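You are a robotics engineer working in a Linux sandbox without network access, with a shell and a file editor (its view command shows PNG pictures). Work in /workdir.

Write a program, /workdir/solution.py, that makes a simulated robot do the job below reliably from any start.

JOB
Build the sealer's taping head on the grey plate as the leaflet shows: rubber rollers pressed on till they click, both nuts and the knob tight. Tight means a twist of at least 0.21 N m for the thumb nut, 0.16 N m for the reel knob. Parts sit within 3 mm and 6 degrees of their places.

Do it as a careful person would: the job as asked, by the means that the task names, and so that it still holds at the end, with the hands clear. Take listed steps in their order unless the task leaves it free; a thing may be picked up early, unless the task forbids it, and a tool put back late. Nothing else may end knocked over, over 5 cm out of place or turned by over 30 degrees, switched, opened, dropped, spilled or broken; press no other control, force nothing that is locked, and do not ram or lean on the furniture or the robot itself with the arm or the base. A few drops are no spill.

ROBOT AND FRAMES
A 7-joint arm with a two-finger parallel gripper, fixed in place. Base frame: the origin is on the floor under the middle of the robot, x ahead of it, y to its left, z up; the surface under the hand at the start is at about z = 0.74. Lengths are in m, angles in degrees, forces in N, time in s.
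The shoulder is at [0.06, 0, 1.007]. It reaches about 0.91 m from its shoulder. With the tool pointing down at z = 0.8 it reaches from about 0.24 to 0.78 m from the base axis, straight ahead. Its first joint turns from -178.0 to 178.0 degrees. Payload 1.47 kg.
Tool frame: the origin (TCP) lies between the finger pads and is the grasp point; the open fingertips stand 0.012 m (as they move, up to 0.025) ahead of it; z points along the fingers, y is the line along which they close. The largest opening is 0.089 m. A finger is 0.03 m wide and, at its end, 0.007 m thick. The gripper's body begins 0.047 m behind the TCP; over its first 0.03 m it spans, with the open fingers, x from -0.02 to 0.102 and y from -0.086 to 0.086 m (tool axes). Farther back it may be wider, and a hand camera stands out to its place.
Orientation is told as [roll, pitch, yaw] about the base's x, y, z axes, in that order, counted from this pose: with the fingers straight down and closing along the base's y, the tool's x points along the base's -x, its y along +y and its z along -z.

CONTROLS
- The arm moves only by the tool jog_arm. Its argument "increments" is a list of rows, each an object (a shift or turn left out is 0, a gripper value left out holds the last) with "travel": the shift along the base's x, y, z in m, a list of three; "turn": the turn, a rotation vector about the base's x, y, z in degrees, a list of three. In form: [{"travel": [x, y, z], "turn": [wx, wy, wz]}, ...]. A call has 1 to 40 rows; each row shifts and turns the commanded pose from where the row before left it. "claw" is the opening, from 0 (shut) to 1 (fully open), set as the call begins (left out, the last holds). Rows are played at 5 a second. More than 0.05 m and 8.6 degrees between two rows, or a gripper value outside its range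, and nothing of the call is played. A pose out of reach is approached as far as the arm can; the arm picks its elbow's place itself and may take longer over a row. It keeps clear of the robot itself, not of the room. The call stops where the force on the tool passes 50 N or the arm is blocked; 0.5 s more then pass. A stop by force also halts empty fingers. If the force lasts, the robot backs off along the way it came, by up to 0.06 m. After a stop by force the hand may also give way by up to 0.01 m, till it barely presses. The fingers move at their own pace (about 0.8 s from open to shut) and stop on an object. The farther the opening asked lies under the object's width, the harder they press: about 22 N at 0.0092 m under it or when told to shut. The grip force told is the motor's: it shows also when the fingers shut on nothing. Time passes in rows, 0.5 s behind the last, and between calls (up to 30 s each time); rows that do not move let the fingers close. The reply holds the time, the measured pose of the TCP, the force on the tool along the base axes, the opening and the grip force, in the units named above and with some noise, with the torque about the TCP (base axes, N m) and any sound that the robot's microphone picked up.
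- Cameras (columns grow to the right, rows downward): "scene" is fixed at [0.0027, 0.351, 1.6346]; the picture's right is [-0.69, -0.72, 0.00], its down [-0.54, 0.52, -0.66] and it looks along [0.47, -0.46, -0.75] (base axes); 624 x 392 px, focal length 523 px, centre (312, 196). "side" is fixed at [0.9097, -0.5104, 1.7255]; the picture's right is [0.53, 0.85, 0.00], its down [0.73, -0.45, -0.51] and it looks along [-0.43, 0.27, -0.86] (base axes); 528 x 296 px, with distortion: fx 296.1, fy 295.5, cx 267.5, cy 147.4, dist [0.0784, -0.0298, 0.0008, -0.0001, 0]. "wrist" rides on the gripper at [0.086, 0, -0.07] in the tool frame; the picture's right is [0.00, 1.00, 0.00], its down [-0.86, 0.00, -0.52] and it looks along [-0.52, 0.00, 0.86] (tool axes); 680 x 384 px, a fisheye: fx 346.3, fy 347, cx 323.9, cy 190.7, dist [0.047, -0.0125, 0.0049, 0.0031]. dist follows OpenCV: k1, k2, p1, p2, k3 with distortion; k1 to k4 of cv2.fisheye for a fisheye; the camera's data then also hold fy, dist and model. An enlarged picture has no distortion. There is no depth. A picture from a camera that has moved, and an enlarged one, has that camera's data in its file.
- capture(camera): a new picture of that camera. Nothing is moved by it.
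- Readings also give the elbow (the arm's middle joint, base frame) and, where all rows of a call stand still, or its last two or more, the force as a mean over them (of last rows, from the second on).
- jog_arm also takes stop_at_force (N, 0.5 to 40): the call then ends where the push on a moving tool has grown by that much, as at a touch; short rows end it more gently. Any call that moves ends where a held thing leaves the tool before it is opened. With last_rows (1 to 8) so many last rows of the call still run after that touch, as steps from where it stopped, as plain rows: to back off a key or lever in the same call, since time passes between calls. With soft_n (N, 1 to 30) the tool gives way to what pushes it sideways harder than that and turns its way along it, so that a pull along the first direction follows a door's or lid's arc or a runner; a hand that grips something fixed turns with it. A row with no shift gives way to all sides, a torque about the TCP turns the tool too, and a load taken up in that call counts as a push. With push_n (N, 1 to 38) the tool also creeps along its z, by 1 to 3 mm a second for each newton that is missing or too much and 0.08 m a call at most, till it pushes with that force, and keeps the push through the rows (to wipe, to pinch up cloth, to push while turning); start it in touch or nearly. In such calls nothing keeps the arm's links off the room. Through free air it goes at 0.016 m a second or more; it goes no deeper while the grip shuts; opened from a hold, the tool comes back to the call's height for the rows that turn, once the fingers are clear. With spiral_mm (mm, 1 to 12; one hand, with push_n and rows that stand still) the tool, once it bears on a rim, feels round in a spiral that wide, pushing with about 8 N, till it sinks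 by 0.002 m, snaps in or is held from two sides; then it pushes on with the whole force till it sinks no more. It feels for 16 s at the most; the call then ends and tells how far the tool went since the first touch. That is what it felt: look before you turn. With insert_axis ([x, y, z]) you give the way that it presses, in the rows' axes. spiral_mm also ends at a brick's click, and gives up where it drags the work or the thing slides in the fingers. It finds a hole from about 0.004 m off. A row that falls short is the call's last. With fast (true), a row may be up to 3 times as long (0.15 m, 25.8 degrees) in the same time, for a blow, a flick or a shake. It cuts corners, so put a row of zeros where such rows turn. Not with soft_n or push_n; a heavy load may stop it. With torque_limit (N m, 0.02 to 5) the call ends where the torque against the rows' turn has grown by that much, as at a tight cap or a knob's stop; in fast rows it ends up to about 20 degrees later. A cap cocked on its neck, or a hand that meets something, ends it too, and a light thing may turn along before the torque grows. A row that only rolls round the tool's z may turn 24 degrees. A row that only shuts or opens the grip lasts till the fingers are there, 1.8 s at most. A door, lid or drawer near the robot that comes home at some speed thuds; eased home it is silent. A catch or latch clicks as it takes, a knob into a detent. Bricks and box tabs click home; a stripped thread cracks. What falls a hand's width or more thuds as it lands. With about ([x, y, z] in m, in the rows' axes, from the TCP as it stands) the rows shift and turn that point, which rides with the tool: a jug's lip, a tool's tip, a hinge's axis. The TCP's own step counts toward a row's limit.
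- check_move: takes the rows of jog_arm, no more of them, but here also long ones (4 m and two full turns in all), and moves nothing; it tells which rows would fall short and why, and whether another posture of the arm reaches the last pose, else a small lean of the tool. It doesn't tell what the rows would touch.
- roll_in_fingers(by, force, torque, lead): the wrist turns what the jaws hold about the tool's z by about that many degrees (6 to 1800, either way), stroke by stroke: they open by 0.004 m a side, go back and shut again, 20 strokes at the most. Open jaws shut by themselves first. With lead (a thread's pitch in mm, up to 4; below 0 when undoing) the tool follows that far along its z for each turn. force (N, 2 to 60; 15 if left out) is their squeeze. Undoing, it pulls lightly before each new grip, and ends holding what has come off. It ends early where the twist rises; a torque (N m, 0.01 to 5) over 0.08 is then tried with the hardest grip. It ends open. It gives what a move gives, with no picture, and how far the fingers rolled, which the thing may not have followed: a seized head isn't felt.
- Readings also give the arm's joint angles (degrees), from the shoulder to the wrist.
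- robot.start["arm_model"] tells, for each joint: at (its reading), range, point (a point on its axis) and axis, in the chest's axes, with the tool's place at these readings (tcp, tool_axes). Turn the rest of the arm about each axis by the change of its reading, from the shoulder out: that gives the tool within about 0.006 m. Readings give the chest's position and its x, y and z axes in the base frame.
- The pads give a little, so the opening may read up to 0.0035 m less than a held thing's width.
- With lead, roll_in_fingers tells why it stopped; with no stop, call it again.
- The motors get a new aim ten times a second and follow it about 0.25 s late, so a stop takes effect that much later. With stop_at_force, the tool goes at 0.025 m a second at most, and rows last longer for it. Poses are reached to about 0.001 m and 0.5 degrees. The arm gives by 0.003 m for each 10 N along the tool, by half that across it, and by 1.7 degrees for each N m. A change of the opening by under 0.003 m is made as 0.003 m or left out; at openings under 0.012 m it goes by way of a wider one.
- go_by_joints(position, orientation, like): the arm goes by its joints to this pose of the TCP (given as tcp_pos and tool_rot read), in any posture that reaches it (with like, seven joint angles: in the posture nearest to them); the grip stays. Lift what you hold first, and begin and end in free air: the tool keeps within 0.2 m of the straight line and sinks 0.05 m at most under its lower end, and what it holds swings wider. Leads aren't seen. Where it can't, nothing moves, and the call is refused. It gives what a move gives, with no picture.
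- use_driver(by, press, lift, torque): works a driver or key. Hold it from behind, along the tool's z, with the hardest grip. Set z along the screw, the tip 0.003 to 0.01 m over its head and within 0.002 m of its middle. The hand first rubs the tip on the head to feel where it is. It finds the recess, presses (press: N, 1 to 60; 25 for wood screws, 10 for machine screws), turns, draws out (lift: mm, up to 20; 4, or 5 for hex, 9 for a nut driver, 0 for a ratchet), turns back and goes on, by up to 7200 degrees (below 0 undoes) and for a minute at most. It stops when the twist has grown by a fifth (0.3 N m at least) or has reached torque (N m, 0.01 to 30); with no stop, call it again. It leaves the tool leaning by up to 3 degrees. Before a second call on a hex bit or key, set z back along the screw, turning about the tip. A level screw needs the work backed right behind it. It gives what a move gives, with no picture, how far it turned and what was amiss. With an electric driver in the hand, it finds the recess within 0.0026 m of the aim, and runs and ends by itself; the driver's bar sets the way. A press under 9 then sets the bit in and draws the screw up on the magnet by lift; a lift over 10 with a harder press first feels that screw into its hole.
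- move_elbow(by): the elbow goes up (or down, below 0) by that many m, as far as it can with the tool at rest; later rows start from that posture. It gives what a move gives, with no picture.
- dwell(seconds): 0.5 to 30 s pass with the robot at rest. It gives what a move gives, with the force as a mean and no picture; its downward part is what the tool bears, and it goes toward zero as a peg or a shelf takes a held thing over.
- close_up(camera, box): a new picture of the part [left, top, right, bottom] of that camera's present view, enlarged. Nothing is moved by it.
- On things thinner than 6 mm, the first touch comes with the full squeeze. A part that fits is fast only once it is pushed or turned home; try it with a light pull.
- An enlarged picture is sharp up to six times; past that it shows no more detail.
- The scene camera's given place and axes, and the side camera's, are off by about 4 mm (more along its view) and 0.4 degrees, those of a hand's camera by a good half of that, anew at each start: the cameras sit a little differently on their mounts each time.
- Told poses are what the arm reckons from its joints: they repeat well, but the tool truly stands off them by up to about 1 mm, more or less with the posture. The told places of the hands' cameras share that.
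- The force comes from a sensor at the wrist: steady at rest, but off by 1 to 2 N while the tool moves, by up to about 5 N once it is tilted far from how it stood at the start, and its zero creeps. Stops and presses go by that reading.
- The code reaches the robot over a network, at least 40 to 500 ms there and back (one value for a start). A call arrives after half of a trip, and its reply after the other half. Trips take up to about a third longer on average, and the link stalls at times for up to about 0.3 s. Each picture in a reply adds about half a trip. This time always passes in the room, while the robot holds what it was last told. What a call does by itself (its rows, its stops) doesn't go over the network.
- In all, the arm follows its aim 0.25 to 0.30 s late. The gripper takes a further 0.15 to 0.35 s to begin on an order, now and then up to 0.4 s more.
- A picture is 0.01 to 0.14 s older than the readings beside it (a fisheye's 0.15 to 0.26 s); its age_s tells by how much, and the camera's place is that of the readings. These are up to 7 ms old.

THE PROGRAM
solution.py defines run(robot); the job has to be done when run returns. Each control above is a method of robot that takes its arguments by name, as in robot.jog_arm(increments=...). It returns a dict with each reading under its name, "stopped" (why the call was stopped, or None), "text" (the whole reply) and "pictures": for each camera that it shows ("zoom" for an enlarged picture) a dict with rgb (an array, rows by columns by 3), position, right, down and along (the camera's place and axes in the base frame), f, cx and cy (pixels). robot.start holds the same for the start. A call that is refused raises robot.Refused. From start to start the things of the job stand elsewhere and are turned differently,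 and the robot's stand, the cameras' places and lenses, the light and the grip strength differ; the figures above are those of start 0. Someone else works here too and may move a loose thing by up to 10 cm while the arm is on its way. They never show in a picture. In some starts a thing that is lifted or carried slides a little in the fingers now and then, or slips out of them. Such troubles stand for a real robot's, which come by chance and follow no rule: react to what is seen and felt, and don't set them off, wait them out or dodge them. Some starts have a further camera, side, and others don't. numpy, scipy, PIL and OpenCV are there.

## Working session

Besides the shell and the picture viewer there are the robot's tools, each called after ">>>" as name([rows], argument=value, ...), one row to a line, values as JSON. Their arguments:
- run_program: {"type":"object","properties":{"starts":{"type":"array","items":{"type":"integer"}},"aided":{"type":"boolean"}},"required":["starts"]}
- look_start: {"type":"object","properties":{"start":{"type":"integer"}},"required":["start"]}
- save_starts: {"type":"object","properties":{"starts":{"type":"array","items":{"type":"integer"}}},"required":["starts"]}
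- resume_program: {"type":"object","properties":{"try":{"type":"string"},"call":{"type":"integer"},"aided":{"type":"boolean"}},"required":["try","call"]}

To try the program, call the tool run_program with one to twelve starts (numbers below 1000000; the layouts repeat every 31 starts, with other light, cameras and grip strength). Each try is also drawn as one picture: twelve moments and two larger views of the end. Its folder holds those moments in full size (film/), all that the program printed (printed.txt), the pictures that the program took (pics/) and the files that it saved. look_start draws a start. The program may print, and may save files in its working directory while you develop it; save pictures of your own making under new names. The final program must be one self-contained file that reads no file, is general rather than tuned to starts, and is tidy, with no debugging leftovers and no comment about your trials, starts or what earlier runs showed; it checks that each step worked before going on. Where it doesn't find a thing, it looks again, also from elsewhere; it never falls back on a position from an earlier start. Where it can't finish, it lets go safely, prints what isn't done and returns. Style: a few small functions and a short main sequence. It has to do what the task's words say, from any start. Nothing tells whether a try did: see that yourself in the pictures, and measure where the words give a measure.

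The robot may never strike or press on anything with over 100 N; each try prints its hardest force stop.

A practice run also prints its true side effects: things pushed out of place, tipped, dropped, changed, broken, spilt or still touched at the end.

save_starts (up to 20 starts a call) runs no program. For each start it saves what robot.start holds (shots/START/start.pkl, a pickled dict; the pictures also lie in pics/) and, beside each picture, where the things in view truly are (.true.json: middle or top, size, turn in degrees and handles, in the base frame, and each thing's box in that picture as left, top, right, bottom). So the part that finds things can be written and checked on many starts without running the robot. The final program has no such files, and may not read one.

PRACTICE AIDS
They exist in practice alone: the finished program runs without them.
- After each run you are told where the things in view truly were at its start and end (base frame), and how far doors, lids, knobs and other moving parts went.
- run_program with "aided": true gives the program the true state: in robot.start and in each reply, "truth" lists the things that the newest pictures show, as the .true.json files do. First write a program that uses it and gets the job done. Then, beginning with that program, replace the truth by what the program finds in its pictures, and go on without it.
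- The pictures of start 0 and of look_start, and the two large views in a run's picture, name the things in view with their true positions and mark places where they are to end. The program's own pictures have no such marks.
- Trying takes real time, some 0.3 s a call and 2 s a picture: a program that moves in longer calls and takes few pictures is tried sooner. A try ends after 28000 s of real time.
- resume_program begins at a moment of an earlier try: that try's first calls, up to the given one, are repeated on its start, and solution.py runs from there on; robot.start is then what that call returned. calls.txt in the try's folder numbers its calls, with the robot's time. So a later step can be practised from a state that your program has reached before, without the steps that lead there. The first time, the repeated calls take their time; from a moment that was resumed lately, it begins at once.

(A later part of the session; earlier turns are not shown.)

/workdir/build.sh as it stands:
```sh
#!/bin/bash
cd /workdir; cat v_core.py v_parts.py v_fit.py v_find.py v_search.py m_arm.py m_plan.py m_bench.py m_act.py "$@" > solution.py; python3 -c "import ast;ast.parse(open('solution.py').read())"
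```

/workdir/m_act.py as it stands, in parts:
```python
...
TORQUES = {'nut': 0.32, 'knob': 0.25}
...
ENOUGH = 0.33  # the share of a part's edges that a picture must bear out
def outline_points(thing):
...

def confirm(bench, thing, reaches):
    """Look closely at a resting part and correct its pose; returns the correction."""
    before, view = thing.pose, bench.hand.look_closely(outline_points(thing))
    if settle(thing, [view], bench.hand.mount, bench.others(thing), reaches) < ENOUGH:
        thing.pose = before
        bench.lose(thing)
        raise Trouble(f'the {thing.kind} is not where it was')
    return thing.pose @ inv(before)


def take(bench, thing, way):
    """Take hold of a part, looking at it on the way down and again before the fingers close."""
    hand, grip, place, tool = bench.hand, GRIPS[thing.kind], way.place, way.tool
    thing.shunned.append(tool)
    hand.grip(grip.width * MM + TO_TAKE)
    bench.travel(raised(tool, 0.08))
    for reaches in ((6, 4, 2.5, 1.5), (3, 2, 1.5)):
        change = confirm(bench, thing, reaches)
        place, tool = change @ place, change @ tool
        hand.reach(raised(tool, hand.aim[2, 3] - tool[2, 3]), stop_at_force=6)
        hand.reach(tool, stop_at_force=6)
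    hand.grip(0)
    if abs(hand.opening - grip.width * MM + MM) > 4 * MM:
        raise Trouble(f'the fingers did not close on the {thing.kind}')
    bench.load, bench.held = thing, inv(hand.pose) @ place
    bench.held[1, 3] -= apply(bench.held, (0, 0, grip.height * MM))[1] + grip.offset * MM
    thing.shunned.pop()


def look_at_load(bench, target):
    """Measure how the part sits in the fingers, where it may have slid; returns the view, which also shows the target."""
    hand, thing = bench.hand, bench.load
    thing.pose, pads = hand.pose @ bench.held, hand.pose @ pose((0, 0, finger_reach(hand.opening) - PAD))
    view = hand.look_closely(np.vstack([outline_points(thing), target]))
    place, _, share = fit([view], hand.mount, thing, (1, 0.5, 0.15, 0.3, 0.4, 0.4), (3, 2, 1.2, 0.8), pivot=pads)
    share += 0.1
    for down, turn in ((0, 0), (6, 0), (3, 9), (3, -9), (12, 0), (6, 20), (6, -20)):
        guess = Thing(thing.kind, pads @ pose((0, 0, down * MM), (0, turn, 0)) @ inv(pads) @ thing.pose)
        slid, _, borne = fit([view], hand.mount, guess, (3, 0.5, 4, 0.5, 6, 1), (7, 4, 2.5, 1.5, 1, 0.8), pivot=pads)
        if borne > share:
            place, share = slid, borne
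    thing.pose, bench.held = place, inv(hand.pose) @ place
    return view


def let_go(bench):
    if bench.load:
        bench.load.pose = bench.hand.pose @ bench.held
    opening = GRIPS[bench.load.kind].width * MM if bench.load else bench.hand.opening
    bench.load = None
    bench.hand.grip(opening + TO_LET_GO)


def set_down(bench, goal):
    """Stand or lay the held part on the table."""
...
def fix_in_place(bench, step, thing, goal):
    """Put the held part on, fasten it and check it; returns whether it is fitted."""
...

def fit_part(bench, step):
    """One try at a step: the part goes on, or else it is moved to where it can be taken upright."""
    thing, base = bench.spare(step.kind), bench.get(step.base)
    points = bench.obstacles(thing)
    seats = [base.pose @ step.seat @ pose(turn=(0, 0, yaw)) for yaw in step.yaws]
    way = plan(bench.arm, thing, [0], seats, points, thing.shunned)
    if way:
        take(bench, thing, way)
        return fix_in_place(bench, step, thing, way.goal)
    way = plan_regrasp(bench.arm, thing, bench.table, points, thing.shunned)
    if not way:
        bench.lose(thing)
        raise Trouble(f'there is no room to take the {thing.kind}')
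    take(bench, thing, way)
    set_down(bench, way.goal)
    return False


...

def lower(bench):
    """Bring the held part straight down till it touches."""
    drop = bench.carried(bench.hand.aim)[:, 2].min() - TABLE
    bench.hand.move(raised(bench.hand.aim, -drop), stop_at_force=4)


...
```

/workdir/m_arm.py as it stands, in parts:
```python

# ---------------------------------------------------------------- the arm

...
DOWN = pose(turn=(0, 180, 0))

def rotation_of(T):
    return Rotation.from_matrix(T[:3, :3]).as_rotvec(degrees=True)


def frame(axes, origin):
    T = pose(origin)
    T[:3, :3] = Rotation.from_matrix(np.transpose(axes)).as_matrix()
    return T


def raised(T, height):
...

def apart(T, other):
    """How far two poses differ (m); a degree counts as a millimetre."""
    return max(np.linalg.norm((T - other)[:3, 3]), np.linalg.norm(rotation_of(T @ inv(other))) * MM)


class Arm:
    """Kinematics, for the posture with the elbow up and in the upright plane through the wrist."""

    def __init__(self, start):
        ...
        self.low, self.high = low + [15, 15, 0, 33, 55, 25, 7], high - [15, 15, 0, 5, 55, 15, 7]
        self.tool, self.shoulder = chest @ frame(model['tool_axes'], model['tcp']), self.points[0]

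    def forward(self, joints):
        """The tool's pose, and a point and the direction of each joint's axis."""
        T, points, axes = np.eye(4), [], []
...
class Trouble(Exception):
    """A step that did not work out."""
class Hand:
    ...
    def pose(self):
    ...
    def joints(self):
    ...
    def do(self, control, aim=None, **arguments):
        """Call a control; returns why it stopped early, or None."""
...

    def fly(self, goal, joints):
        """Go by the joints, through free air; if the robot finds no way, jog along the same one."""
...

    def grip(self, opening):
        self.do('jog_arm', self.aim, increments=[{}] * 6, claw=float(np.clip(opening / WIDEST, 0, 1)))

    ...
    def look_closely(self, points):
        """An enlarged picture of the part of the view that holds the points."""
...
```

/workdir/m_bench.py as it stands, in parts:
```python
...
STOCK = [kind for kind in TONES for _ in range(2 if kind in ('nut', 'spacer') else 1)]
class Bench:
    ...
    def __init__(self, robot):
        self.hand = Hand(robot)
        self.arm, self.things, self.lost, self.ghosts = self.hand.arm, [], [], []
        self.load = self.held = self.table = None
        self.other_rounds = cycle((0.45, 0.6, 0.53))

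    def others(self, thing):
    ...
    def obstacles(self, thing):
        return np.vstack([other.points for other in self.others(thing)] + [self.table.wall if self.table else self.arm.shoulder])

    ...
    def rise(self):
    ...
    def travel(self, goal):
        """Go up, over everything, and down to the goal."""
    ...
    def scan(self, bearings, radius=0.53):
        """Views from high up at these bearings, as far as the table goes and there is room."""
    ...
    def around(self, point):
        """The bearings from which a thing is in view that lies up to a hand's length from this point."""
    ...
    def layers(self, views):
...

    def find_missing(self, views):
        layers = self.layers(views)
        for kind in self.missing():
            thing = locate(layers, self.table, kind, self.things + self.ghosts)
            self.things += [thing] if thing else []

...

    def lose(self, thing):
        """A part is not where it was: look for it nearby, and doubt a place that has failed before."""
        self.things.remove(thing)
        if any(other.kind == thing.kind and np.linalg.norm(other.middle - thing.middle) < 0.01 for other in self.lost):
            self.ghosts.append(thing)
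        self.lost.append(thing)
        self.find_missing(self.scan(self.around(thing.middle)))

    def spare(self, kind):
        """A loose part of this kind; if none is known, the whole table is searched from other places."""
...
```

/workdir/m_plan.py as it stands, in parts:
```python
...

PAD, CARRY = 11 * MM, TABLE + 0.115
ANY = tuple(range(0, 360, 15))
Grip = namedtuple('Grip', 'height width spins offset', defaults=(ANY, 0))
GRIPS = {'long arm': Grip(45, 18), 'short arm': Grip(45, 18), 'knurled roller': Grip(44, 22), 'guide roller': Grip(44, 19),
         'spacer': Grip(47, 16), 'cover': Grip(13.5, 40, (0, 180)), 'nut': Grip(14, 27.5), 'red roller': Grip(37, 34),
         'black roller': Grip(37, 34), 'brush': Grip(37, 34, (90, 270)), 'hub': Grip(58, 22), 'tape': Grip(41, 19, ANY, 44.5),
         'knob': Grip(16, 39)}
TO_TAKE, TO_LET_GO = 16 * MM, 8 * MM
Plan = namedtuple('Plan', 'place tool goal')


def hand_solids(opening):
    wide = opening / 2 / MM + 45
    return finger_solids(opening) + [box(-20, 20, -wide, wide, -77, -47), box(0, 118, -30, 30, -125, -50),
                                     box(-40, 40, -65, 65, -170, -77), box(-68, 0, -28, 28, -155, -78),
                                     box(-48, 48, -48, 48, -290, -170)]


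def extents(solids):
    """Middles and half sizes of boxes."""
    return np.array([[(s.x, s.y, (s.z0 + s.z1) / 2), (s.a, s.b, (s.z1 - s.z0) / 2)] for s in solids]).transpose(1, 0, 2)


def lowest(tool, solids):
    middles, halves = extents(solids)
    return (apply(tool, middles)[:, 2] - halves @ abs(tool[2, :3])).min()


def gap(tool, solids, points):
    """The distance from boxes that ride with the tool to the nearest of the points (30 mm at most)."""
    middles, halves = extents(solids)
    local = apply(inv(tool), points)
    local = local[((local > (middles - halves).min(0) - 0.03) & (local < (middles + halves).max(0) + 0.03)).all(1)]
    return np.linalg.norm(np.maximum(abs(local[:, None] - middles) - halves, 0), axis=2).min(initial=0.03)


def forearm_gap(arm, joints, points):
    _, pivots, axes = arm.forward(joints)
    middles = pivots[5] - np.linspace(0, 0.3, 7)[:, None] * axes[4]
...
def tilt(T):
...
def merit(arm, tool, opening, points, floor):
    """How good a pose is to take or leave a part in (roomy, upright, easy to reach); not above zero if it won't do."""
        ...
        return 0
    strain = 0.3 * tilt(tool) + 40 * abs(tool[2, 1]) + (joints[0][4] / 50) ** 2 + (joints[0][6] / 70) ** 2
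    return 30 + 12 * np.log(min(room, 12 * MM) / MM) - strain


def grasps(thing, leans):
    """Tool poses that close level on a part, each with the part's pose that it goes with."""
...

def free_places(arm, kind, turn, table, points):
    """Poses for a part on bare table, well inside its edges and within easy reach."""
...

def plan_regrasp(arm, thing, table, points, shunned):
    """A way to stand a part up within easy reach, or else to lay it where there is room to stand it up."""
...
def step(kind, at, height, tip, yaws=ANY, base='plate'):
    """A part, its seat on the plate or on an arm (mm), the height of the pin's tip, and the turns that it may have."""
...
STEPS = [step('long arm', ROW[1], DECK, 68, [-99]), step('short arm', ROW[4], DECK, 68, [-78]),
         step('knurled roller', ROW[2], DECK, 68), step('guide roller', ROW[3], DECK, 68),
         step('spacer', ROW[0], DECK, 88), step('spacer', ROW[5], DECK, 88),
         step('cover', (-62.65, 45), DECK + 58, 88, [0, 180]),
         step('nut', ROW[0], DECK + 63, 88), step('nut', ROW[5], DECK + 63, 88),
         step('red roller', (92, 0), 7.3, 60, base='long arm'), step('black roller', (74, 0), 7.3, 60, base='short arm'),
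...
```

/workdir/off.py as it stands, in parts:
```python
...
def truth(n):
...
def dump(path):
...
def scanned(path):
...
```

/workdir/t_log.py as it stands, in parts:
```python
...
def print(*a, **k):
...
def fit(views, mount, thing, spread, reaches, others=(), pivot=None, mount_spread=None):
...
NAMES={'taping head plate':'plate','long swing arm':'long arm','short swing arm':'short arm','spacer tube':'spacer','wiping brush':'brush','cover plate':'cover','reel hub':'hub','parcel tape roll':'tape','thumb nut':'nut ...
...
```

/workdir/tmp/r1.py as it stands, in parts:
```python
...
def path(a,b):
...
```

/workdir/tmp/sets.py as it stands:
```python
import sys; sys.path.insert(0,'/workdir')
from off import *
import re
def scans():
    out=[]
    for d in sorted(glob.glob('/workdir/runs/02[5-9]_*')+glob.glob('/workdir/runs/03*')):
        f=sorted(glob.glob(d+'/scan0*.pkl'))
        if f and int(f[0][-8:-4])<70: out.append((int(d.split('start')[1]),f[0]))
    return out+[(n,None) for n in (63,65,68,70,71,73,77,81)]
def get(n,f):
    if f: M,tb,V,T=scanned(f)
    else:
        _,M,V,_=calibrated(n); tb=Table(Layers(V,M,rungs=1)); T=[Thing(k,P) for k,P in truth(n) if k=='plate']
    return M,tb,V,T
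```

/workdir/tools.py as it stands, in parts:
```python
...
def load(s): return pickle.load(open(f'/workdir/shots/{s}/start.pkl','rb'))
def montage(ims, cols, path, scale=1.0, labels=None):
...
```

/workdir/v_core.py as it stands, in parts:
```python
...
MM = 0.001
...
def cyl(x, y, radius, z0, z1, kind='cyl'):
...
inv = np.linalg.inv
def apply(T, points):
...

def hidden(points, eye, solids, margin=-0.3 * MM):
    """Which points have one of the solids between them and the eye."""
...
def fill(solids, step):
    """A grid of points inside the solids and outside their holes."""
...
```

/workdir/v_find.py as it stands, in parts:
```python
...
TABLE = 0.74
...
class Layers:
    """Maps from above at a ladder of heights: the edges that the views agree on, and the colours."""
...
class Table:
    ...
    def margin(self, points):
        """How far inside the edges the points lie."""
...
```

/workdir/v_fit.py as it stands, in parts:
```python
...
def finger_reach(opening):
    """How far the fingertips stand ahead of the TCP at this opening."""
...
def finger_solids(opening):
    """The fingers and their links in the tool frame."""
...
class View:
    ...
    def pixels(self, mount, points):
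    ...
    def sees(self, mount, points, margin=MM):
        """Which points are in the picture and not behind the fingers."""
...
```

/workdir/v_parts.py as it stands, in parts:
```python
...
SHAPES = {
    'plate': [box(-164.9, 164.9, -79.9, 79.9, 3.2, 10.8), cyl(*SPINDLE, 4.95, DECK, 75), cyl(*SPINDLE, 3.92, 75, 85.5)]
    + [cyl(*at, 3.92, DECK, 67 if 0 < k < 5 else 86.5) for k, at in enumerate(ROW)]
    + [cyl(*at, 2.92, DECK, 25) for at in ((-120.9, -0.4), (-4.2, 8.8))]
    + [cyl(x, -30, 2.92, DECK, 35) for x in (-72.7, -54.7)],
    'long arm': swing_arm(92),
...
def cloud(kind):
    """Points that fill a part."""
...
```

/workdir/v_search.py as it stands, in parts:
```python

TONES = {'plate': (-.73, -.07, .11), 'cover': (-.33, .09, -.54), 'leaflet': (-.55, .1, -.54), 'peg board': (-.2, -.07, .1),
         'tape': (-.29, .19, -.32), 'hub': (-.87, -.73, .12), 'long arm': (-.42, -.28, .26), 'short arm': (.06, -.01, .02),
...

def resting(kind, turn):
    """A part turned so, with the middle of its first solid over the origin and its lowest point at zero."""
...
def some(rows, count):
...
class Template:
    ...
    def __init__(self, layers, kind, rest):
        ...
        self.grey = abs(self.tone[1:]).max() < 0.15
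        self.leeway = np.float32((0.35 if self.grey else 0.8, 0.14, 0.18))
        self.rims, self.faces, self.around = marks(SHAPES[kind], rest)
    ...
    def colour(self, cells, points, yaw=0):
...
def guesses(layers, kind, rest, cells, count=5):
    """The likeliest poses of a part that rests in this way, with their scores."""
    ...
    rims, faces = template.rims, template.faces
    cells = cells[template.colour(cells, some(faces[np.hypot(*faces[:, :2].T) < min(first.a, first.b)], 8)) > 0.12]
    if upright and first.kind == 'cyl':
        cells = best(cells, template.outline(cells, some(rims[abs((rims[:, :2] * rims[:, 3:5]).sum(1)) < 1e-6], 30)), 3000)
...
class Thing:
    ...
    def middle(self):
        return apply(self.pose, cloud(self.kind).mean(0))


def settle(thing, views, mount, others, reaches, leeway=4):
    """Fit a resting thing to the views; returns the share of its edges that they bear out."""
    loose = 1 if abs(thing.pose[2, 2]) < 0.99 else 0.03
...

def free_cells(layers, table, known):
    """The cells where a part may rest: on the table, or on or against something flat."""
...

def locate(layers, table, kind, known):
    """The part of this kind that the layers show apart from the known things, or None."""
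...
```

```bash
cd /workdir; mkdir -p old2; cp v_*.py m_*.py t_log.py old2/; python3 - <<'E'
def sub(f,a,b):
    s=open(f).read(); assert a in s,(f,a[:50]); open(f,'w').write(s.replace(a,b))
def between(f,a,b,new):
    s=open(f).read(); i=s.index(a); j=s.index(b,i) if b else len(s); open(f,'w').write(s[:i]+new+s[j:])

between('v_search.py',"TONES = {","def resting",'''TONES = {'plate': (-.73, -.07, .11), 'cover': (-.25, .09, -.55), 'leaflet': (-.55, .1, -.54), 'peg board': (-.2, -.07, .1),
         'tape': (-.29, .2, -.37), 'hub': (-.6, -.68, .12), 'long arm': (-.42, -.33, .31), 'short arm': (.07, -.01, .04),
         'red roller': (-.62, .84, 0), 'black roller': (-1.08, -.01, .07), 'brush': (-.38, .47, -.55),
         'knob': (-.97, -.02, .09), 'nut': (-.62, .17, -.62), 'knurled roller': (-.5, .13, -.44),
         'guide roller': (-.48, -.48, -.23), 'spacer': (-.2, -.01, .03)}
POLISHED = (.15, -.01, .05)
TUBES = ('knurled roller', 'guide roller', 'spacer', 'red roller', 'black roller')
ROUND = TUBES + ('tape', 'nut', 'knob')
UPRIGHT, LYING, OVERTURNED = (0, 0, 0), (0, 90, 0), (180, 0, 0)
RESTS = {'leaflet': [(60, 0, 0)], 'brush': [UPRIGHT, (-90, 0, 0), (90, 0, 0), LYING]}
RESTS |= dict.fromkeys(('red roller', 'black roller'), [LYING, UPRIGHT])
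RESTS |= dict.fromkeys(('knurled roller', 'guide roller', 'spacer', 'tape'), [UPRIGHT, LYING])
RESTS |= dict.fromkeys(('long arm', 'short arm'), [UPRIGHT, (92, 0, 0), (-92, 0, 0)])
RESTS |= dict.fromkeys(('nut', 'knob'), [UPRIGHT, LYING, OVERTURNED])


''')
sub('v_search.py',"self.leeway = np.float32((0.35 if self.grey else 0.8, 0.14, 0.18))","self.leeway = np.float32((0.35 if self.grey else 0.8, *np.hypot((0.14, 0.18), 0.35 * self.tone[1:])))")
sub('v_search.py',"    cells = cells[template.colour(cells, some(faces[np.hypot(*faces[:, :2].T) < min(first.a, first.b)], 8)) > 0.12]\n",
"""    core = some(faces[np.hypot(*faces[:, :2].T).argsort()[:60]], 8)
    cells = cells[np.max([template.colour(cells, core, yaw) for yaw in (0, 60, 120)], 0) > 0.12]
""")
between('v_search.py',"def locate(",None,'''def locate(layers, table, kind, known, doubted=(), least=1.05):
    """The part of this kind that the layers show apart from the known and the doubted things, or None."""
    turns = RESTS.get(kind, [UPRIGHT])
    cells, found = free_cells(layers, table, known), []
    for turn in turns:
        for score, place in guesses(layers, kind, resting(kind, turn), cells):
            thing = Thing(kind, place)
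            views = sorted(layers.views, key=lambda view: np.linalg.norm((view.tool @ layers.mount)[:3, 3] - thing.middle))[:3]
            score += 1.5 * settle(thing, views, layers.mount, known, (4, 3, 2, 1.5)) - 0.2 * (turn != turns[0])
            if score > least and not any(map(thing.is_like, doubted)):
                found.append((score, thing))
    return max(found, key=lambda pair: pair[0])[1] if found else None
''')
sub('v_search.py',"""        return apply(self.pose, cloud(self.kind).mean(0))
""","""        return apply(self.pose, cloud(self.kind).mean(0))

    def is_like(self, other):
        return other.kind == self.kind and np.linalg.norm(other.middle - self.middle) < 0.01
""")
between('v_search.py',"def settle(","def free_cells",'''def settle(thing, views, mount, others, reaches, propped=False):
    """Fit a resting thing to the views; returns the share of its edges that they bear out."""
    loose = 3 if propped else 1 if abs(thing.pose[2, 2]) < 0.99 else 0.03
    thing.pose, _, share = fit(views, mount, thing, (4, 4, 0.6 * loose, 2 * loose, 2 * loose, 4), reaches, others, pose(thing.middle))
    return share


''')

between('m_arm.py',"    def fly(","    def grip(",'''    def fly(self, goal, joints, halvings=3):
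        """Go by the joints, through free air; a way that is refused in one piece is gone in two."""
        angles = Rotation.from_matrix((goal @ DOWN)[:3, :3]).as_euler('xyz', degrees=True)
        try:
            stopped = self.do('go_by_joints', goal, position=goal[:3, 3].tolist(), orientation=angles.tolist(), like=joints.tolist())
        except Trouble:
            if not halvings:
                return self.reach(goal)
            halfway = (self.joints + joints) / 2
            self.fly(self.arm.forward(halfway)[0], halfway, halvings - 1)
            return self.fly(goal, joints, halvings - 1)
        if stopped:
            raise Trouble(stopped)

''')
sub('m_arm.py',"""self.points[0]

    def forward""","""self.points[0]
        self.column = fill([cyl(*self.shoulder[:2] / MM, 100, TABLE / MM, self.shoulder[2] / MM + 60)], 0.02)

    def forward""")

between('m_plan.py',"PAD, CARRY =","def hand_solids",'''PAD, CARRY = 11 * MM, TABLE + 0.115
ANY = tuple(range(0, 360, 15))
Grip = namedtuple('Grip', 'frame width spare shift', defaults=(16 * MM, 0))
Plan = namedtuple('Plan', 'grip place tool goal')


def across(height, width, spins=(0,), aside=0):
    """Grips that close across a part's axis (mm, degrees)."""
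    return [Grip(pose((0, 0, height * MM), (0, 0, spin)) @ DOWN @ pose((0, aside * MM, 0)), width * MM) for spin in spins]


def endwise(length):
    return [Grip(pose((0, 0, length / 2 * MM), (90, 0, 0)), length * MM)]


GRIPS = {'long arm': across(45, 18, ANY), 'short arm': across(45, 18, ANY), 'knurled roller': across(44, 22),
         'guide roller': across(44, 19), 'spacer': across(47, 16), 'cover': across(13.5, 40, (0, 180)), 'nut': across(14, 27.5),
         'red roller': across(37, 34), 'black roller': across(37, 34), 'brush': across(37, 34, (90, 270)),
         'hub': across(58, 22, ANY), 'tape': across(41, 19, aside=44.5) + across(41, 19, aside=-44.5), 'knob': across(16, 39)}
OTHER_GRIPS = {'knurled roller': endwise(55), 'guide roller': endwise(55), 'spacer': endwise(58), 'red roller': endwise(50),
               'black roller': endwise(50), 'brush': endwise(48), 'nut': across(10, 27.5), 'knob': across(13, 39),
               'cover': across(18, 3, (0, 180), 18.5) + across(18, 3, (0, 180), -18.5)}
TO_LET_GO = 8 * MM


def awkward_grips(kind):
    """Grips for a part that has fallen or is hemmed in: the fingers open less, and may stand to one side."""
    return [grip._replace(spare=10 * MM, shift=shift * MM) for grip in GRIPS[kind] + OTHER_GRIPS.get(kind, []) for shift in (0, -7, 7)]


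def likenesses(kind):
    """The turns that leave a part as it was."""
    spins = [pose(turn=(0, 0, spin)) for spin in (ANY if kind in ROUND else [0])]
    end_for_end = pose((0, 0, SHAPES[kind][0].z0 + SHAPES[kind][0].z1), (0, 180, 0))
    return spins + [spin @ end_for_end for spin in spins if kind in TUBES + ('tape', 'brush')]


''')
sub('m_plan.py',"strain = 0.3 * tilt(tool) + 40 * abs(tool[2, 1]) + (joints[0][4] / 50) ** 2 + (joints[0][6] / 70) ** 2",
"strain = 0.3 * tilt(tool) + 40 * abs(tool[2, 1]) + (joints[0][4] / 50) ** 2 + (joints[0][6] / 70) ** 2")
between('m_plan.py',"def grasps(","def free_places",'''def bottom(kind, place):
    return apply(place, cloud(kind))[:, 2].min()


def clear_of_floors(hold, width, rests):
    """The tool's pose on a part, slid along the pads till the fingers clear the floor in each rest; None if it leans too far."""
    for place, floor in rests:
        tool = place @ hold
        if tool[2, 2] > -0.45 or abs(tool[2, 1]) > 0.55:
            return None
        up = tool[2, :3] * (1, 0, 1)
        hold = hold @ pose(up / (up @ up) * max(floor - lowest(tool, finger_solids(width)), 0))
    return hold


def grasps(arm, thing, grips, leans, goal, points):
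    """The ways to take a part that will also do for leaving it as it rests in the goal, each with its worth."""
    floor, later = bottom(thing.kind, thing.pose), (goal, bottom(thing.kind, goal))
    places = [thing.pose @ likeness for likeness in likenesses(thing.kind)]
    for grip, lean in product(grips, leans):
        reach, opening = finger_reach(grip.width), grip.width + grip.spare
        centred = grip.frame @ pose(turn=(0, lean, 0)) @ pose((grip.shift, 0, PAD - reach))
        for place in places:
            hold = clear_of_floors(centred, grip.width, [later, (place, floor + 2 * MM)])
            if hold is None:
                continue
            x, _, z = apply(inv(hold), grip.frame[:3, 3])
            depth, tool = min(0.015 - abs(x), reach - z, 8 * MM) / MM, place @ hold
            if depth > -1 and gap(hold, hand_solids(opening), cloud(thing.kind)) > MM:
                value = merit(arm, tool, opening, points, floor) + depth - 8
                if value > 0:
                    yield value / (1 + sum(abs(tool - other).max() < 0.3 for other in thing.shunned)), Plan(grip, place, tool, None)


def best_goal(arm, kind, grip, held, goals, points):
    """The merit of the best of the goals for a part that is held in this way, and that goal."""
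    return max(((merit(arm, goal @ inv(held), grip.width + TO_LET_GO, points, bottom(kind, goal)), goal) for goal in goals),
               key=lambda pair: pair[0], default=(0, None))


def plan(arm, thing, grips, leans, goals, points):
    """The best way to take a part and bring it to one of the goals, or None."""
    found, record = None, 0
    for value, way in sorted(grasps(arm, thing, grips, leans, goals[0], points), key=lambda pair: -pair[0]):
        if value > record + 2:
            other, goal = best_goal(arm, thing.kind, way.grip, inv(way.tool) @ way.place, goals, points)
            if min(value, other) > record:
                found, record = way._replace(goal=goal), min(value, other)
    return found


def ways_to_rest(kind):
    return sorted(RESTS.get(kind, [UPRIGHT]) + [(0, -90, 0)] * (kind in ROUND), key=np.linalg.norm)


''')
between('m_plan.py',"def plan_regrasp(","# ------------",'''def plan_regrasp(arm, thing, table, points):
    """A way to stand a part up within easy reach; or to lay it so that it can be stood up next; or just to move it."""
    def leads_on(goal):
        ways = grasps(arm, Thing(kind, goal), GRIPS[kind], (45, -45, 60, -60), pose(), points)
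        return goal[2, 2] > 0.99 or any(value > 25 for value, _ in ways)

    kind = thing.kind
    for choosy, turn in product((True, False), ways_to_rest(kind)):
        goals = [goal for goal in free_places(arm, kind, turn, table, points) if not choosy or leads_on(goal)]
        for grips, every in ((GRIPS[kind], 10 if any(turn) else 5), (awkward_grips(kind), 15)):
            found = goals and plan(arm, thing, grips, range(-180, 180, every), goals, points)
            if found:
                return found
    return None


''')

sub('m_bench.py',"self.load = self.held = self.table = None","self.load = self.held = self.grip = self.table = None")
sub('m_bench.py',"        return np.vstack([other.points for other in self.others(thing)] + [self.table.wall if self.table else self.arm.shoulder])",
"        fixed = [self.arm.column] + ([self.table.wall] if self.table else [])\n        return np.vstack([other.points for other in self.others(thing)] + fixed)")
sub('m_bench.py','''    def find_missing(self, views):''','''    def find_missing(self, views, least=1.05):''')
sub('m_bench.py',"locate(layers, self.table, kind, self.things + self.ghosts)","locate(layers, self.table, kind, self.things, self.doubted, least)")
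between('m_bench.py',"    def lose(","    def spare(",'''    def lose(self, thing):
        """A part is not where it was: look for it nearby, and doubt a place that has failed before."""
        self.things.remove(thing)
        if any(map(thing.is_like, self.lost)):
            self.doubted.append(thing)
        self.lost.append(thing)
        self.find_missing(self.scan(self.around(thing.middle), next(self.rounds)), least=1.5)

''')
s=open('m_bench.py').read().replace('self.ghosts','self.doubted').replace('self.other_rounds = cycle((0.45, 0.6, 0.53))','self.rounds = cycle((0.48, 0.56, 0.43, 0.6, 0.52))').replace('self.other_rounds','self.rounds'); open('m_bench.py','w').write(s)

between('m_act.py',"def confirm(","def look_at_load",'''def confirm(bench, thing, reaches):
    """Look closely at a resting part and correct its pose; returns the correction."""
    def fitted(place, *how):
        guess = Thing(thing.kind, place)
        return settle(guess, [view], bench.hand.mount, bench.others(thing), *how), guess.pose

    before, view = thing.pose, bench.hand.look_closely(outline_points(thing))
    share, place = fitted(before, reaches)
    if share < 0.6:
        starts = [pose((x, y, 0)) @ before for x, y in product((-0.011, 0, 0.011), repeat=2)]
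        again = max((fitted(start, (7, 4, 2.5, 1.5), propped) for start in starts for propped in (False, True)), key=lambda pair: pair[0])
        share, place = again if again[0] > max(share + 0.15, 0.55) else (share, place)
    if thing.kind in TORQUES and tilt(before) < 45:
        borne, overturned = fitted(place @ pose((0, 0, SHAPES[thing.kind][0].z1), OVERTURNED), (6, 4, 2.5, 1.5))
        if borne > max(share + 0.1, ENOUGH):
            thing.pose = overturned
            raise Trouble(f'the {thing.kind} lies the other way up')
    if share < ENOUGH:
        bench.lose(thing)
        raise Trouble(f'the {thing.kind} is not where it was')
    thing.pose = place
    if apart(pose(thing.middle) @ pose(turn=rotation_of(place @ inv(before))), pose(apply(before, cloud(thing.kind).mean(0)))) > 0.012:
        raise Trouble(f'the {thing.kind} has shifted')
    return place @ inv(before)


def take(bench, thing, way):
    """Take hold of a part, looking at it on the way down and again before the fingers close."""
    hand, (grip, place, tool, _) = bench.hand, way
    thing.shunned.append(tool)
    hand.grip(grip.width + grip.spare)
    bench.travel(raised(tool, 0.08))
    for reaches in ((6, 4, 2.5, 1.5), (3, 2, 1.5)):
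        change = confirm(bench, thing, reaches)
        place, tool = change @ place, change @ tool
        hand.reach(raised(tool, hand.aim[2, 3] - tool[2, 3]), stop_at_force=6)
        hand.reach(tool, stop_at_force=6)
    hand.grip(0)
    if abs(hand.opening - grip.width + MM) > 4 * MM:
        raise Trouble(f'the fingers did not close on the {thing.kind}')
    bench.load, bench.grip, bench.held = thing, grip, inv(hand.pose) @ place
    bench.held[1, 3] -= (bench.held @ grip.frame)[1, 3]
    thing.shunned.pop()


''')
sub('m_act.py',"opening = GRIPS[bench.load.kind].width * MM if bench.load else bench.hand.opening","opening = bench.grip.width if bench.load else bench.hand.opening")
between('m_act.py',"def fit_part(","def lower(",'''def make_ready(bench, thing):
    """Move a part to where it can be taken upright, or else a loose neighbour out of its way."""
    near = cKDTree(thing.points)
    distance = {other: near.query(other.points)[0].min() for other in bench.things if other.kind in GRIPS and not other.fitted}
    for part in sorted(distance, key=distance.get):
        way = distance[part] < 0.05 and plan_regrasp(bench.arm, part, bench.table, bench.obstacles(part))
        if way:
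            take(bench, part, way)
            return set_down(bench, way.goal)
    bench.lose(thing)
    raise Trouble(f'there is no room to take the {thing.kind}')


def fit_part(bench, step):
    """One try at a step; returns whether the part is fitted."""
    thing, base = bench.spare(step.kind), bench.get(step.base)
    seats = [base.pose @ step.seat @ pose(turn=(0, 0, yaw)) for yaw in step.yaws]
    way = plan(bench.arm, thing, GRIPS[thing.kind], [0], seats, bench.obstacles(thing))
    if not way:
        make_ready(bench, thing)
        return False
    take(bench, thing, way)
    return fix_in_place(bench, step, thing, way.goal)


def recover(bench):
    """After a trouble: put down what is still held, or look for what has fallen."""
    hand, thing = bench.hand, bench.load
    if thing and hand.reading['grip_force'] > 3 and hand.opening > bench.grip.width / 2:
        points = bench.obstacles(thing)
        for turn in ways_to_rest(thing.kind):
            goals = free_places(bench.arm, thing.kind, turn, bench.table, points)
            value, goal = best_goal(bench.arm, thing.kind, bench.grip, bench.held, goals, points)
            if value > 0:
                return set_down(bench, goal)
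        lower(bench)
    let_go(bench)
    bench.rise()
    if thing:
        bench.lose(thing)


''')
E
cat > tmp/r6.py <<'E'
from sets import *
from multiprocessing import Pool
import time
def scored(L,tb,kind,known):
    turns=RESTS.get(kind,[UPRIGHT]); cells=free_cells(L,tb,known); found=[]
    for turn in turns:
        for score,place in guesses(L,kind,resting(kind,turn),cells):
            t=Thing(kind,place); views=sorted(L.views,key=lambda v:np.linalg.norm((v.tool@L.mount)[:3,3]-t.middle))[:3]
            found.append((score+1.5*settle(t,views,L.mount,known,(4,3,2,1.5))-.2*(turn!=turns[0]),turn,t))
    return sorted(found,key=lambda f:-f[0])
def centre(t): c=cloud(t.kind); return apply(t.pose,(c.min(0)+c.max(0))/2)
def work(d):
    M,tb,V,T=scanned(d+'/scanend.pkl'); TT=pickle.load(open(d+'/truthend.pkl','rb')); L=Layers(V,M,tb.white); out=[d[-12:]]
    known=[t for t in T if t.kind in('plate','leaflet','peg board')]
    for kind in [k for k in STOCK if k not in('plate','leaflet','peg board')]:
        t0=time.time(); F=scored(L,tb,kind,known); known.append(F[0][2])
        c=[t for t in TT if NAMES[t['name']]==kind]
        if kind in('nut','knob','brush','short arm') and c:
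            t=min(c,key=lambda t:np.linalg.norm(centre(F[0][2])-t['centre']))
            out.append(f"  {kind} true tilt {t['tilt']} err {((centre(F[0][2])-t['centre'])*1e3).round(1)} %.1fs "%(time.time()-t0)+' '.join(f"{s:.2f}{turn}@{np.linalg.norm(centre(x)-t['centre'])*1e3:.0f}" for s,turn,x in F[:3]))
    return '\n'.join(out)
if __name__=='__main__': print('\n'.join(Pool(2).map(work,[os.path.dirname(f) for f in sorted(glob.glob('/workdir/runs/026*/scanend.pkl'))],1)))
E
cd tmp; time python3 r6.py
```

```text
026_start132
  short arm true tilt 92 err [ 0.6 -0.7 -1.5] 7.8s 1.75(-92, 0, 0)@2 1.33(92, 0, 0)@157 1.33(-92, 0, 0)@155
  brush true tilt 90 err [-1.5  1.3  0.3] 4.6s 2.06(90, 0, 0)@2 1.40(0, 90, 0)@13 1.29(-90, 0, 0)@5
  knob true tilt 180 err [-0.   0.  -0.2] 2.4s 1.64(0, 0, 0)@0 1.49(180, 0, 0)@1 1.29(0, 90, 0)@107
  nut true tilt 180 err [-0.9 -1.   0.3] 3.2s 1.87(0, 0, 0)@1 1.81(0, 0, 0)@420 1.57(180, 0, 0)@1
  nut true tilt 180 err [-0.9 -0.7  0.3] 3.1s 1.81(0, 0, 0)@1 1.42(180, 0, 0)@0 1.31(0, 90, 0)@578
026_start138
  short arm true tilt 89 err [-2.  -0.6  1. ] 7.7s 1.81(92, 0, 0)@2 1.38(0, 0, 0)@289 1.35(-92, 0, 0)@358
  brush true tilt 90 err [-0.1  0.4  0.7] 4.4s 2.09(0, 90, 0)@1 1.71(90, 0, 0)@2 1.54(0, 0, 0)@10
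  knob true tilt 0 err [-1.2  0.2 -0.1] 3.0s 1.83(0, 0, 0)@1 1.13(180, 0, 0)@2 0.97(0, 90, 0)@297
  nut true tilt 180 err [ 0.2 -0.9  0.3] 3.3s 2.08(0, 0, 0)@1 2.04(0, 0, 0)@709 1.63(180, 0, 0)@1
  nut true tilt 0 err [-0.1  0.2  0.4] 3.2s 2.04(0, 0, 0)@0 1.37(180, 0, 0)@2 1.18(0, 90, 0)@369
026_start139
  short arm true tilt 92 err [ 0.7 -0.9  0.7] 8.8s 1.71(92, 0, 0)@1 1.34(92, 0, 0)@297 1.34(-92, 0, 0)@291
  brush true tilt 90 err [ 0.2  0.  -2.1] 4.4s 1.94(0, 90, 0)@2 1.73(90, 0, 0)@1 1.40(0, 90, 0)@16
  knob true tilt 180 err [-0.9 -0.4 -0.2] 2.8s 1.79(0, 0, 0)@1 1.58(180, 0, 0)@3 0.99(0, 90, 0)@454
  nut true tilt 180 err [ 1.6 -0.7  0.3] 2.6s 2.12(0, 0, 0)@2 2.04(0, 0, 0)@726 1.68(180, 0, 0)@2
  nut true tilt 0 err [ 1.3 -1.7  0.3] 2.5s 2.04(0, 0, 0)@2 1.42(180, 0, 0)@4 1.20(0, 90, 0)@195
026_start140
  short arm true tilt 84 err [-0.3 -1.   1.5] 9.1s 1.76(92, 0, 0)@2 1.49(92, 0, 0)@813 1.35(-92, 0, 0)@780
  brush true tilt 0 err [ 0.1 -0.4 -0.1] 4.5s 2.11(0, 0, 0)@0 0.98(0, 0, 0)@23 0.98(90, 0, 0)@7
  knob true tilt 0 err [ 0.7 -0.9 -0.2] 2.5s 1.97(0, 0, 0)@1 1.22(180, 0, 0)@2 0.86(0, 90, 0)@467
  nut true tilt 0 err [-1.  -0.9  0.3] 2.8s 2.03(0, 0, 0)@1 1.42(180, 0, 0)@3 1.35(0, 90, 0)@305
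  nut true tilt 0 err [-242.  -186.2    9.1] 2.9s 1.35(0, 90, 0)@305 1.26(0, 90, 0)@313 1.14(0, 90, 0)@332
026_start141
  short arm true tilt 92 err [-4.  -1.   5.4] 6.8s 1.74(-92, 0, 0)@7 1.55(92, 0, 0)@6 1.44(92, 0, 0)@271
  brush true tilt 14 err [ 0.6 -3.8 -0. ] 4.0s 1.54(0, 0, 0)@4 1.43(90, 0, 0)@7 1.09(0, 90, 0)@15
  knob true tilt 180 err [ 2.2 -2.7 -0.2] 2.0s 1.57(0, 0, 0)@4 1.41(180, 0, 0)@3 1.02(0, 90, 0)@577
  nut true tilt 0 err [-1.5  1.7  0.3] 2.5s 2.05(0, 0, 0)@2 1.69(0, 0, 0)@620 1.49(180, 0, 0)@1
  nut true tilt 0 err [-1.9 -1.9  0.3] 2.8s 1.69(0, 0, 0)@3 1.46(0, 90, 0)@488 1.36(0, 90, 0)@474
real	2m19.072s
user	3m53.048s
sys	0m1.283s
```

```bash
cd /workdir; cat > tmp/r7.py <<'E'
from sets import *
ims=[]
for n in (132,138,139,141):
    d=f'/workdir/runs/026_start{n}'; M,tb,V,T=scanned(d+'/scanend.pkl'); TT=pickle.load(open(d+'/truthend.pkl','rb'))
    for t in TT:
        if NAMES[t['name']] in ('nut','knob','brush','short arm') and t['tilt']>5 and len(ims)<16:
            p=np.array(t['centre']); v=min([v for v in V if v.sees(M,p[None],.02)[0]],key=lambda v:np.linalg.norm((v.tool@M)[:3,3]-p)); u=v.pixels(M,p[None])[0]
            h=60 if 'arm' in t['name'] else 36
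            ims.append(cv2.resize(cv2.getRectSubPix(v.data['rgb'],(2*h,2*h),tuple(u)),(200,200),interpolation=cv2.INTER_CUBIC))
for k in ('nut','knob'):
    for f in sorted(glob.glob(f'/workdir/runs/025_start130/f*confirm_{k}.pkl'))[:2]+sorted(glob.glob(f'/workdir/runs/025_start124/f*confirm_{k}.pkl'))[:2]:
        ims.append(cv2.resize(dump(f)[0][0].data['rgb'],(200,200),interpolation=cv2.INTER_AREA))
montage(ims,8,'/workdir/tmp/a.png')
E
cd tmp; python3 r7.py
```

```text
(no output)
```

View /workdir/tmp/a.png

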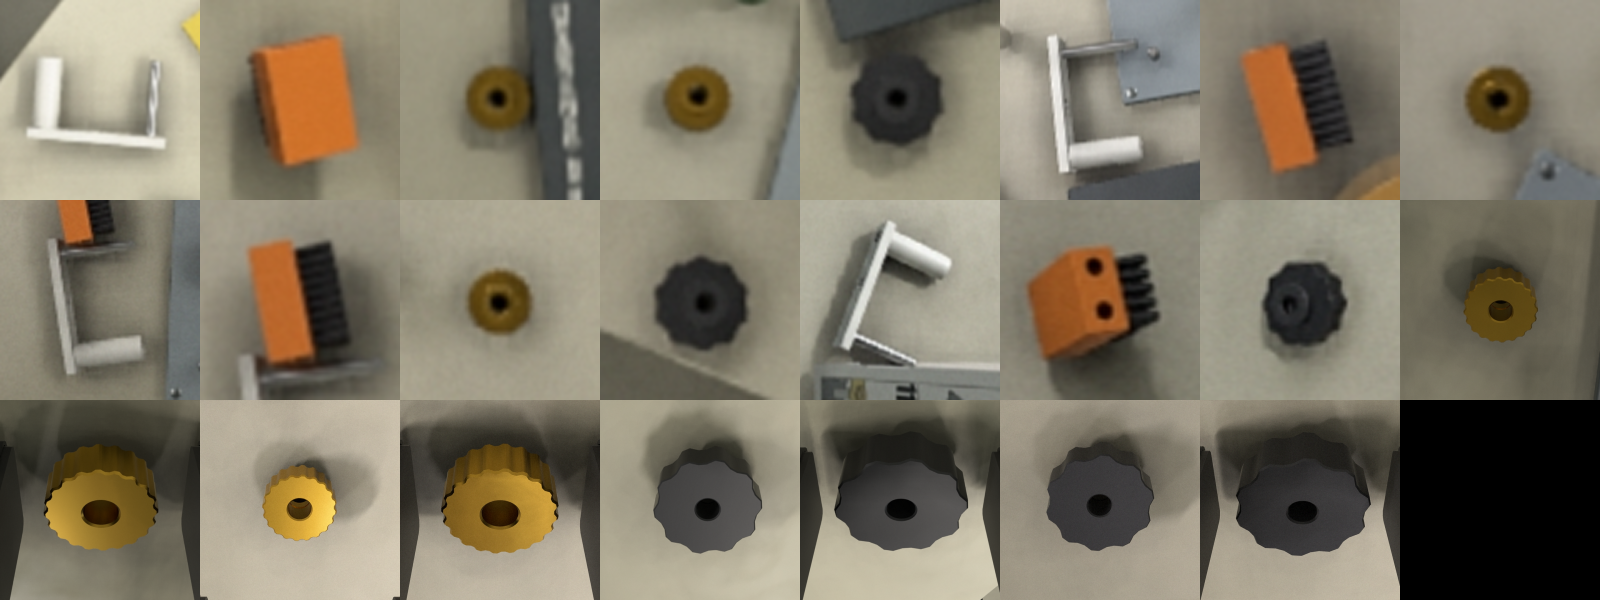

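```bash
cd /workdir; python3 - <<'E'
def sub(f,a,b):
    s=open(f).read(); assert a in s,(f,a[:50]); open(f,'w').write(s.replace(a,b))
sub('v_search.py',"return other.kind == self.kind and np.linalg.norm(other.middle - self.middle) < 0.01","return other.kind == self.kind and apart(other.pose, self.pose) < 0.015")
sub('m_plan.py',"""'black roller': endwise(50), 'brush': endwise(48), 'nut': across(10, 27.5), 'knob': across(13, 39),
""","""'black roller': endwise(50), 'nut': across(10, 27.5), 'knob': across(13, 39),
               'brush': endwise(48) + across(37, 34, aside=-8) + across(37, 34, (180,), 8),
""")
s=open('m_arm.py').read()
i=s.index('def rotation_of'); j=s.index('def frame'); r=s[i:j]; s=s[:i]+s[j:]
i=s.index('def apart'); j=s.index('class Arm'); a=s[i:j]; s=s[:i]+s[j:]
open('m_arm.py','w').write(s)
sub('v_core.py','def hidden(',r+a+'def hidden(')
E
cat > tmp/r8.py <<'E'
from sets import *
from multiprocessing import Pool
import time
def scene(n):
    f=[f for m,f in scans() if f and m%31==n][0]; M,tb,V,T=scanned(f)
    things=[Thing(k if k!='roller' else 'red roller',P) for k,P in truth(n)]
    st=sorted(glob.glob(os.path.dirname(f)+'/state0*.pkl'))
    if st: things=[Thing(k,P) for k,P,_ in pickle.load(open(st[0],'rb'))[3]]
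    return Arm(load(n)),tb,things
def chain(arm,tb,things,t):
    pts=np.vstack([o.points for o in things if o is not t]+[arm.column,tb.wall]); step=[s for s in STEPS if s.kind==t.kind][0]
    base=[o for o in things if o.kind=='plate'][0].pose
    if step.base!='plate': s0=[s for s in STEPS if s.kind==step.base][0]; base=base@s0.seat@pose(turn=(0,0,s0.yaws[0]))
    seats=[base@step.seat@pose(turn=(0,0,y)) for y in step.yaws]; out=[]; t0=time.time(); P0=t.pose
    for _ in range(5):
        w=plan(arm,t,GRIPS[t.kind],[0],seats,pts)
        if w: out.append('fit'); break
        w=plan_regrasp(arm,t,tb,pts)
        if not w: out.append('NONE'); break
        g=w.goal@inv(w.place)@w.tool
        out.append('%s%.0f>%.0f:%.0f'%('*'*(w.grip.spare<.012),tilt(w.tool),tilt(g),np.degrees(np.arccos(np.clip(w.goal[2,2],-1,1))))); t.pose=w.goal
    t.pose=P0
    return ' '.join(out)+' %.0fs'%(time.time()-t0)
def work(n):
    arm,tb,things=scene(n); rng=np.random.default_rng(n); out=[f'== {n}']
    for kind in ('nut','knob','brush','short arm','spacer','cover'):
        t=[o for o in things if o.kind==kind][0]; P0=t.pose; tree=cKDTree(np.vstack([o.points for o in things if o is not t]))
        for turn in RESTS.get(kind,[UPRIGHT])[-3:][int(kind not in('cover','brush')):]:
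            for _ in range(300):
                t.pose=pose((*(P0[:2,3]+rng.normal(0,.05,2)),TABLE),(0,0,rng.uniform(0,360)))@resting(kind,turn)
                d=tree.query(t.points)[0].min()
                if .002<d<(.012 if kind=='cover' else 1) and tb.margin(t.points).min()>0: break
            out.append(f'  {kind} {turn} r{np.hypot(*(t.middle-arm.shoulder)[:2]):.2f} gap{d*1e3:.0f}: '+chain(arm,tb,things,t))
        t.pose=P0
    return '\n'.join(out)
if __name__=='__main__': print('\n'.join(Pool(2).map(work,[int(a) for a in sys.argv[1:]],1)))
E
cat > tmp/r9.py <<'E'
from sets import *
for k in ('nut','knob'):
    R=[]
    for f in sorted(glob.glob(f'/workdir/runs/02[5]*/f*confirm_{k}.pkl')):
        V,M,t,sp,re,others,pv=dump(f); s=settle(t,V,M,others,re); o=Thing(k,t.pose@pose((0,0,SHAPES[k][0].z1),OVERTURNED)); R.append((s,settle(o,V,M,others,(6,4,2.5,1.5)),len(re)))
    R=np.array(R)
    for n in (4,3): r=R[(R[:,2]==n)&(R[:,0]>.3)]; print(k,n,len(r),r[:,:2].mean(0),r[:,0].min(),(r[:,1]-r[:,0]).max())
E
cd tmp; python3 r9.py; time python3 r8.py 2 5
```

```text
nut 4 29 [0.69 0.38] 0.5971223021582733 -0.15663020533486854
nut 3 28 [0.75 0.35] 0.5970149253731343 -0.14151754317418141
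knob 4 13 [0.54 0.33] 0.4260355029585799 -0.13611953657202525
knob 3 13 [0.55 0.28] 0.5170454545454546 -0.19420903954802254
== 2
  nut (0, 90, 0) r0.50 gap71: 30>60:0 fit 3s
  nut (180, 0, 0) r0.43 gap94: *60>30:90 60>30:0 fit 16s
  knob (0, 90, 0) r0.50 gap21: 33>60:0 fit 6s
  knob (180, 0, 0) r0.56 gap65: 60>30:90 0>0:90 60>30:0 fit 45s
  brush (-90, 0, 0) r0.47 gap5: *0>0:90 30>60:0 fit 13s
  brush (90, 0, 0) r0.47 gap16: 30>60:0 0>0:0 0>0:0 0>0:0 0>0:0 20s
  brush (0, 90, 0) r0.44 gap17: *0>0:90 *30>60:0 fit 33s
  short arm (92, 0, 0) r0.52 gap51: 35>60:0 fit 3s
  short arm (-92, 0, 0) r0.52 gap31: 32>60:0 fit 5s
  spacer (0, 90, 0) r0.61 gap33: *33>60:0 fit 11s
  cover (0, 0, 0) r0.34 gap11: fit 0s
== 5
  nut (0, 90, 0) r0.72 gap95: 30>60:0 fit 3s
  nut (180, 0, 0) r0.77 gap58: *60>30:90 30>60:0 fit 16s
  knob (0, 90, 0) r0.81 gap46: 30>30:90 61>30:0 fit 25s
  knob (180, 0, 0) r0.91 gap80: NONE 81s
  brush (-90, 0, 0) r0.36 gap40: 30>60:0 fit 3s
  brush (90, 0, 0) r0.35 gap51: 30>60:0 0>0:0 0>0:0 0>0:0 0>0:0 19s
  brush (0, 90, 0) r0.38 gap4: *0>0:90 *30>60:0 fit 13s
  short arm (92, 0, 0) r0.44 gap16: 35>60:0 fit 1s
  short arm (-92, 0, 0) r0.41 gap23: 32>60:0 fit 1s
  spacer (0, 90, 0) r0.82 gap11: NONE 20s
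  cover (0, 0, 0) r0.46 gap2: fit 0s
real	3m3.043s
user	6m1.609s
sys	0m0.354s
```

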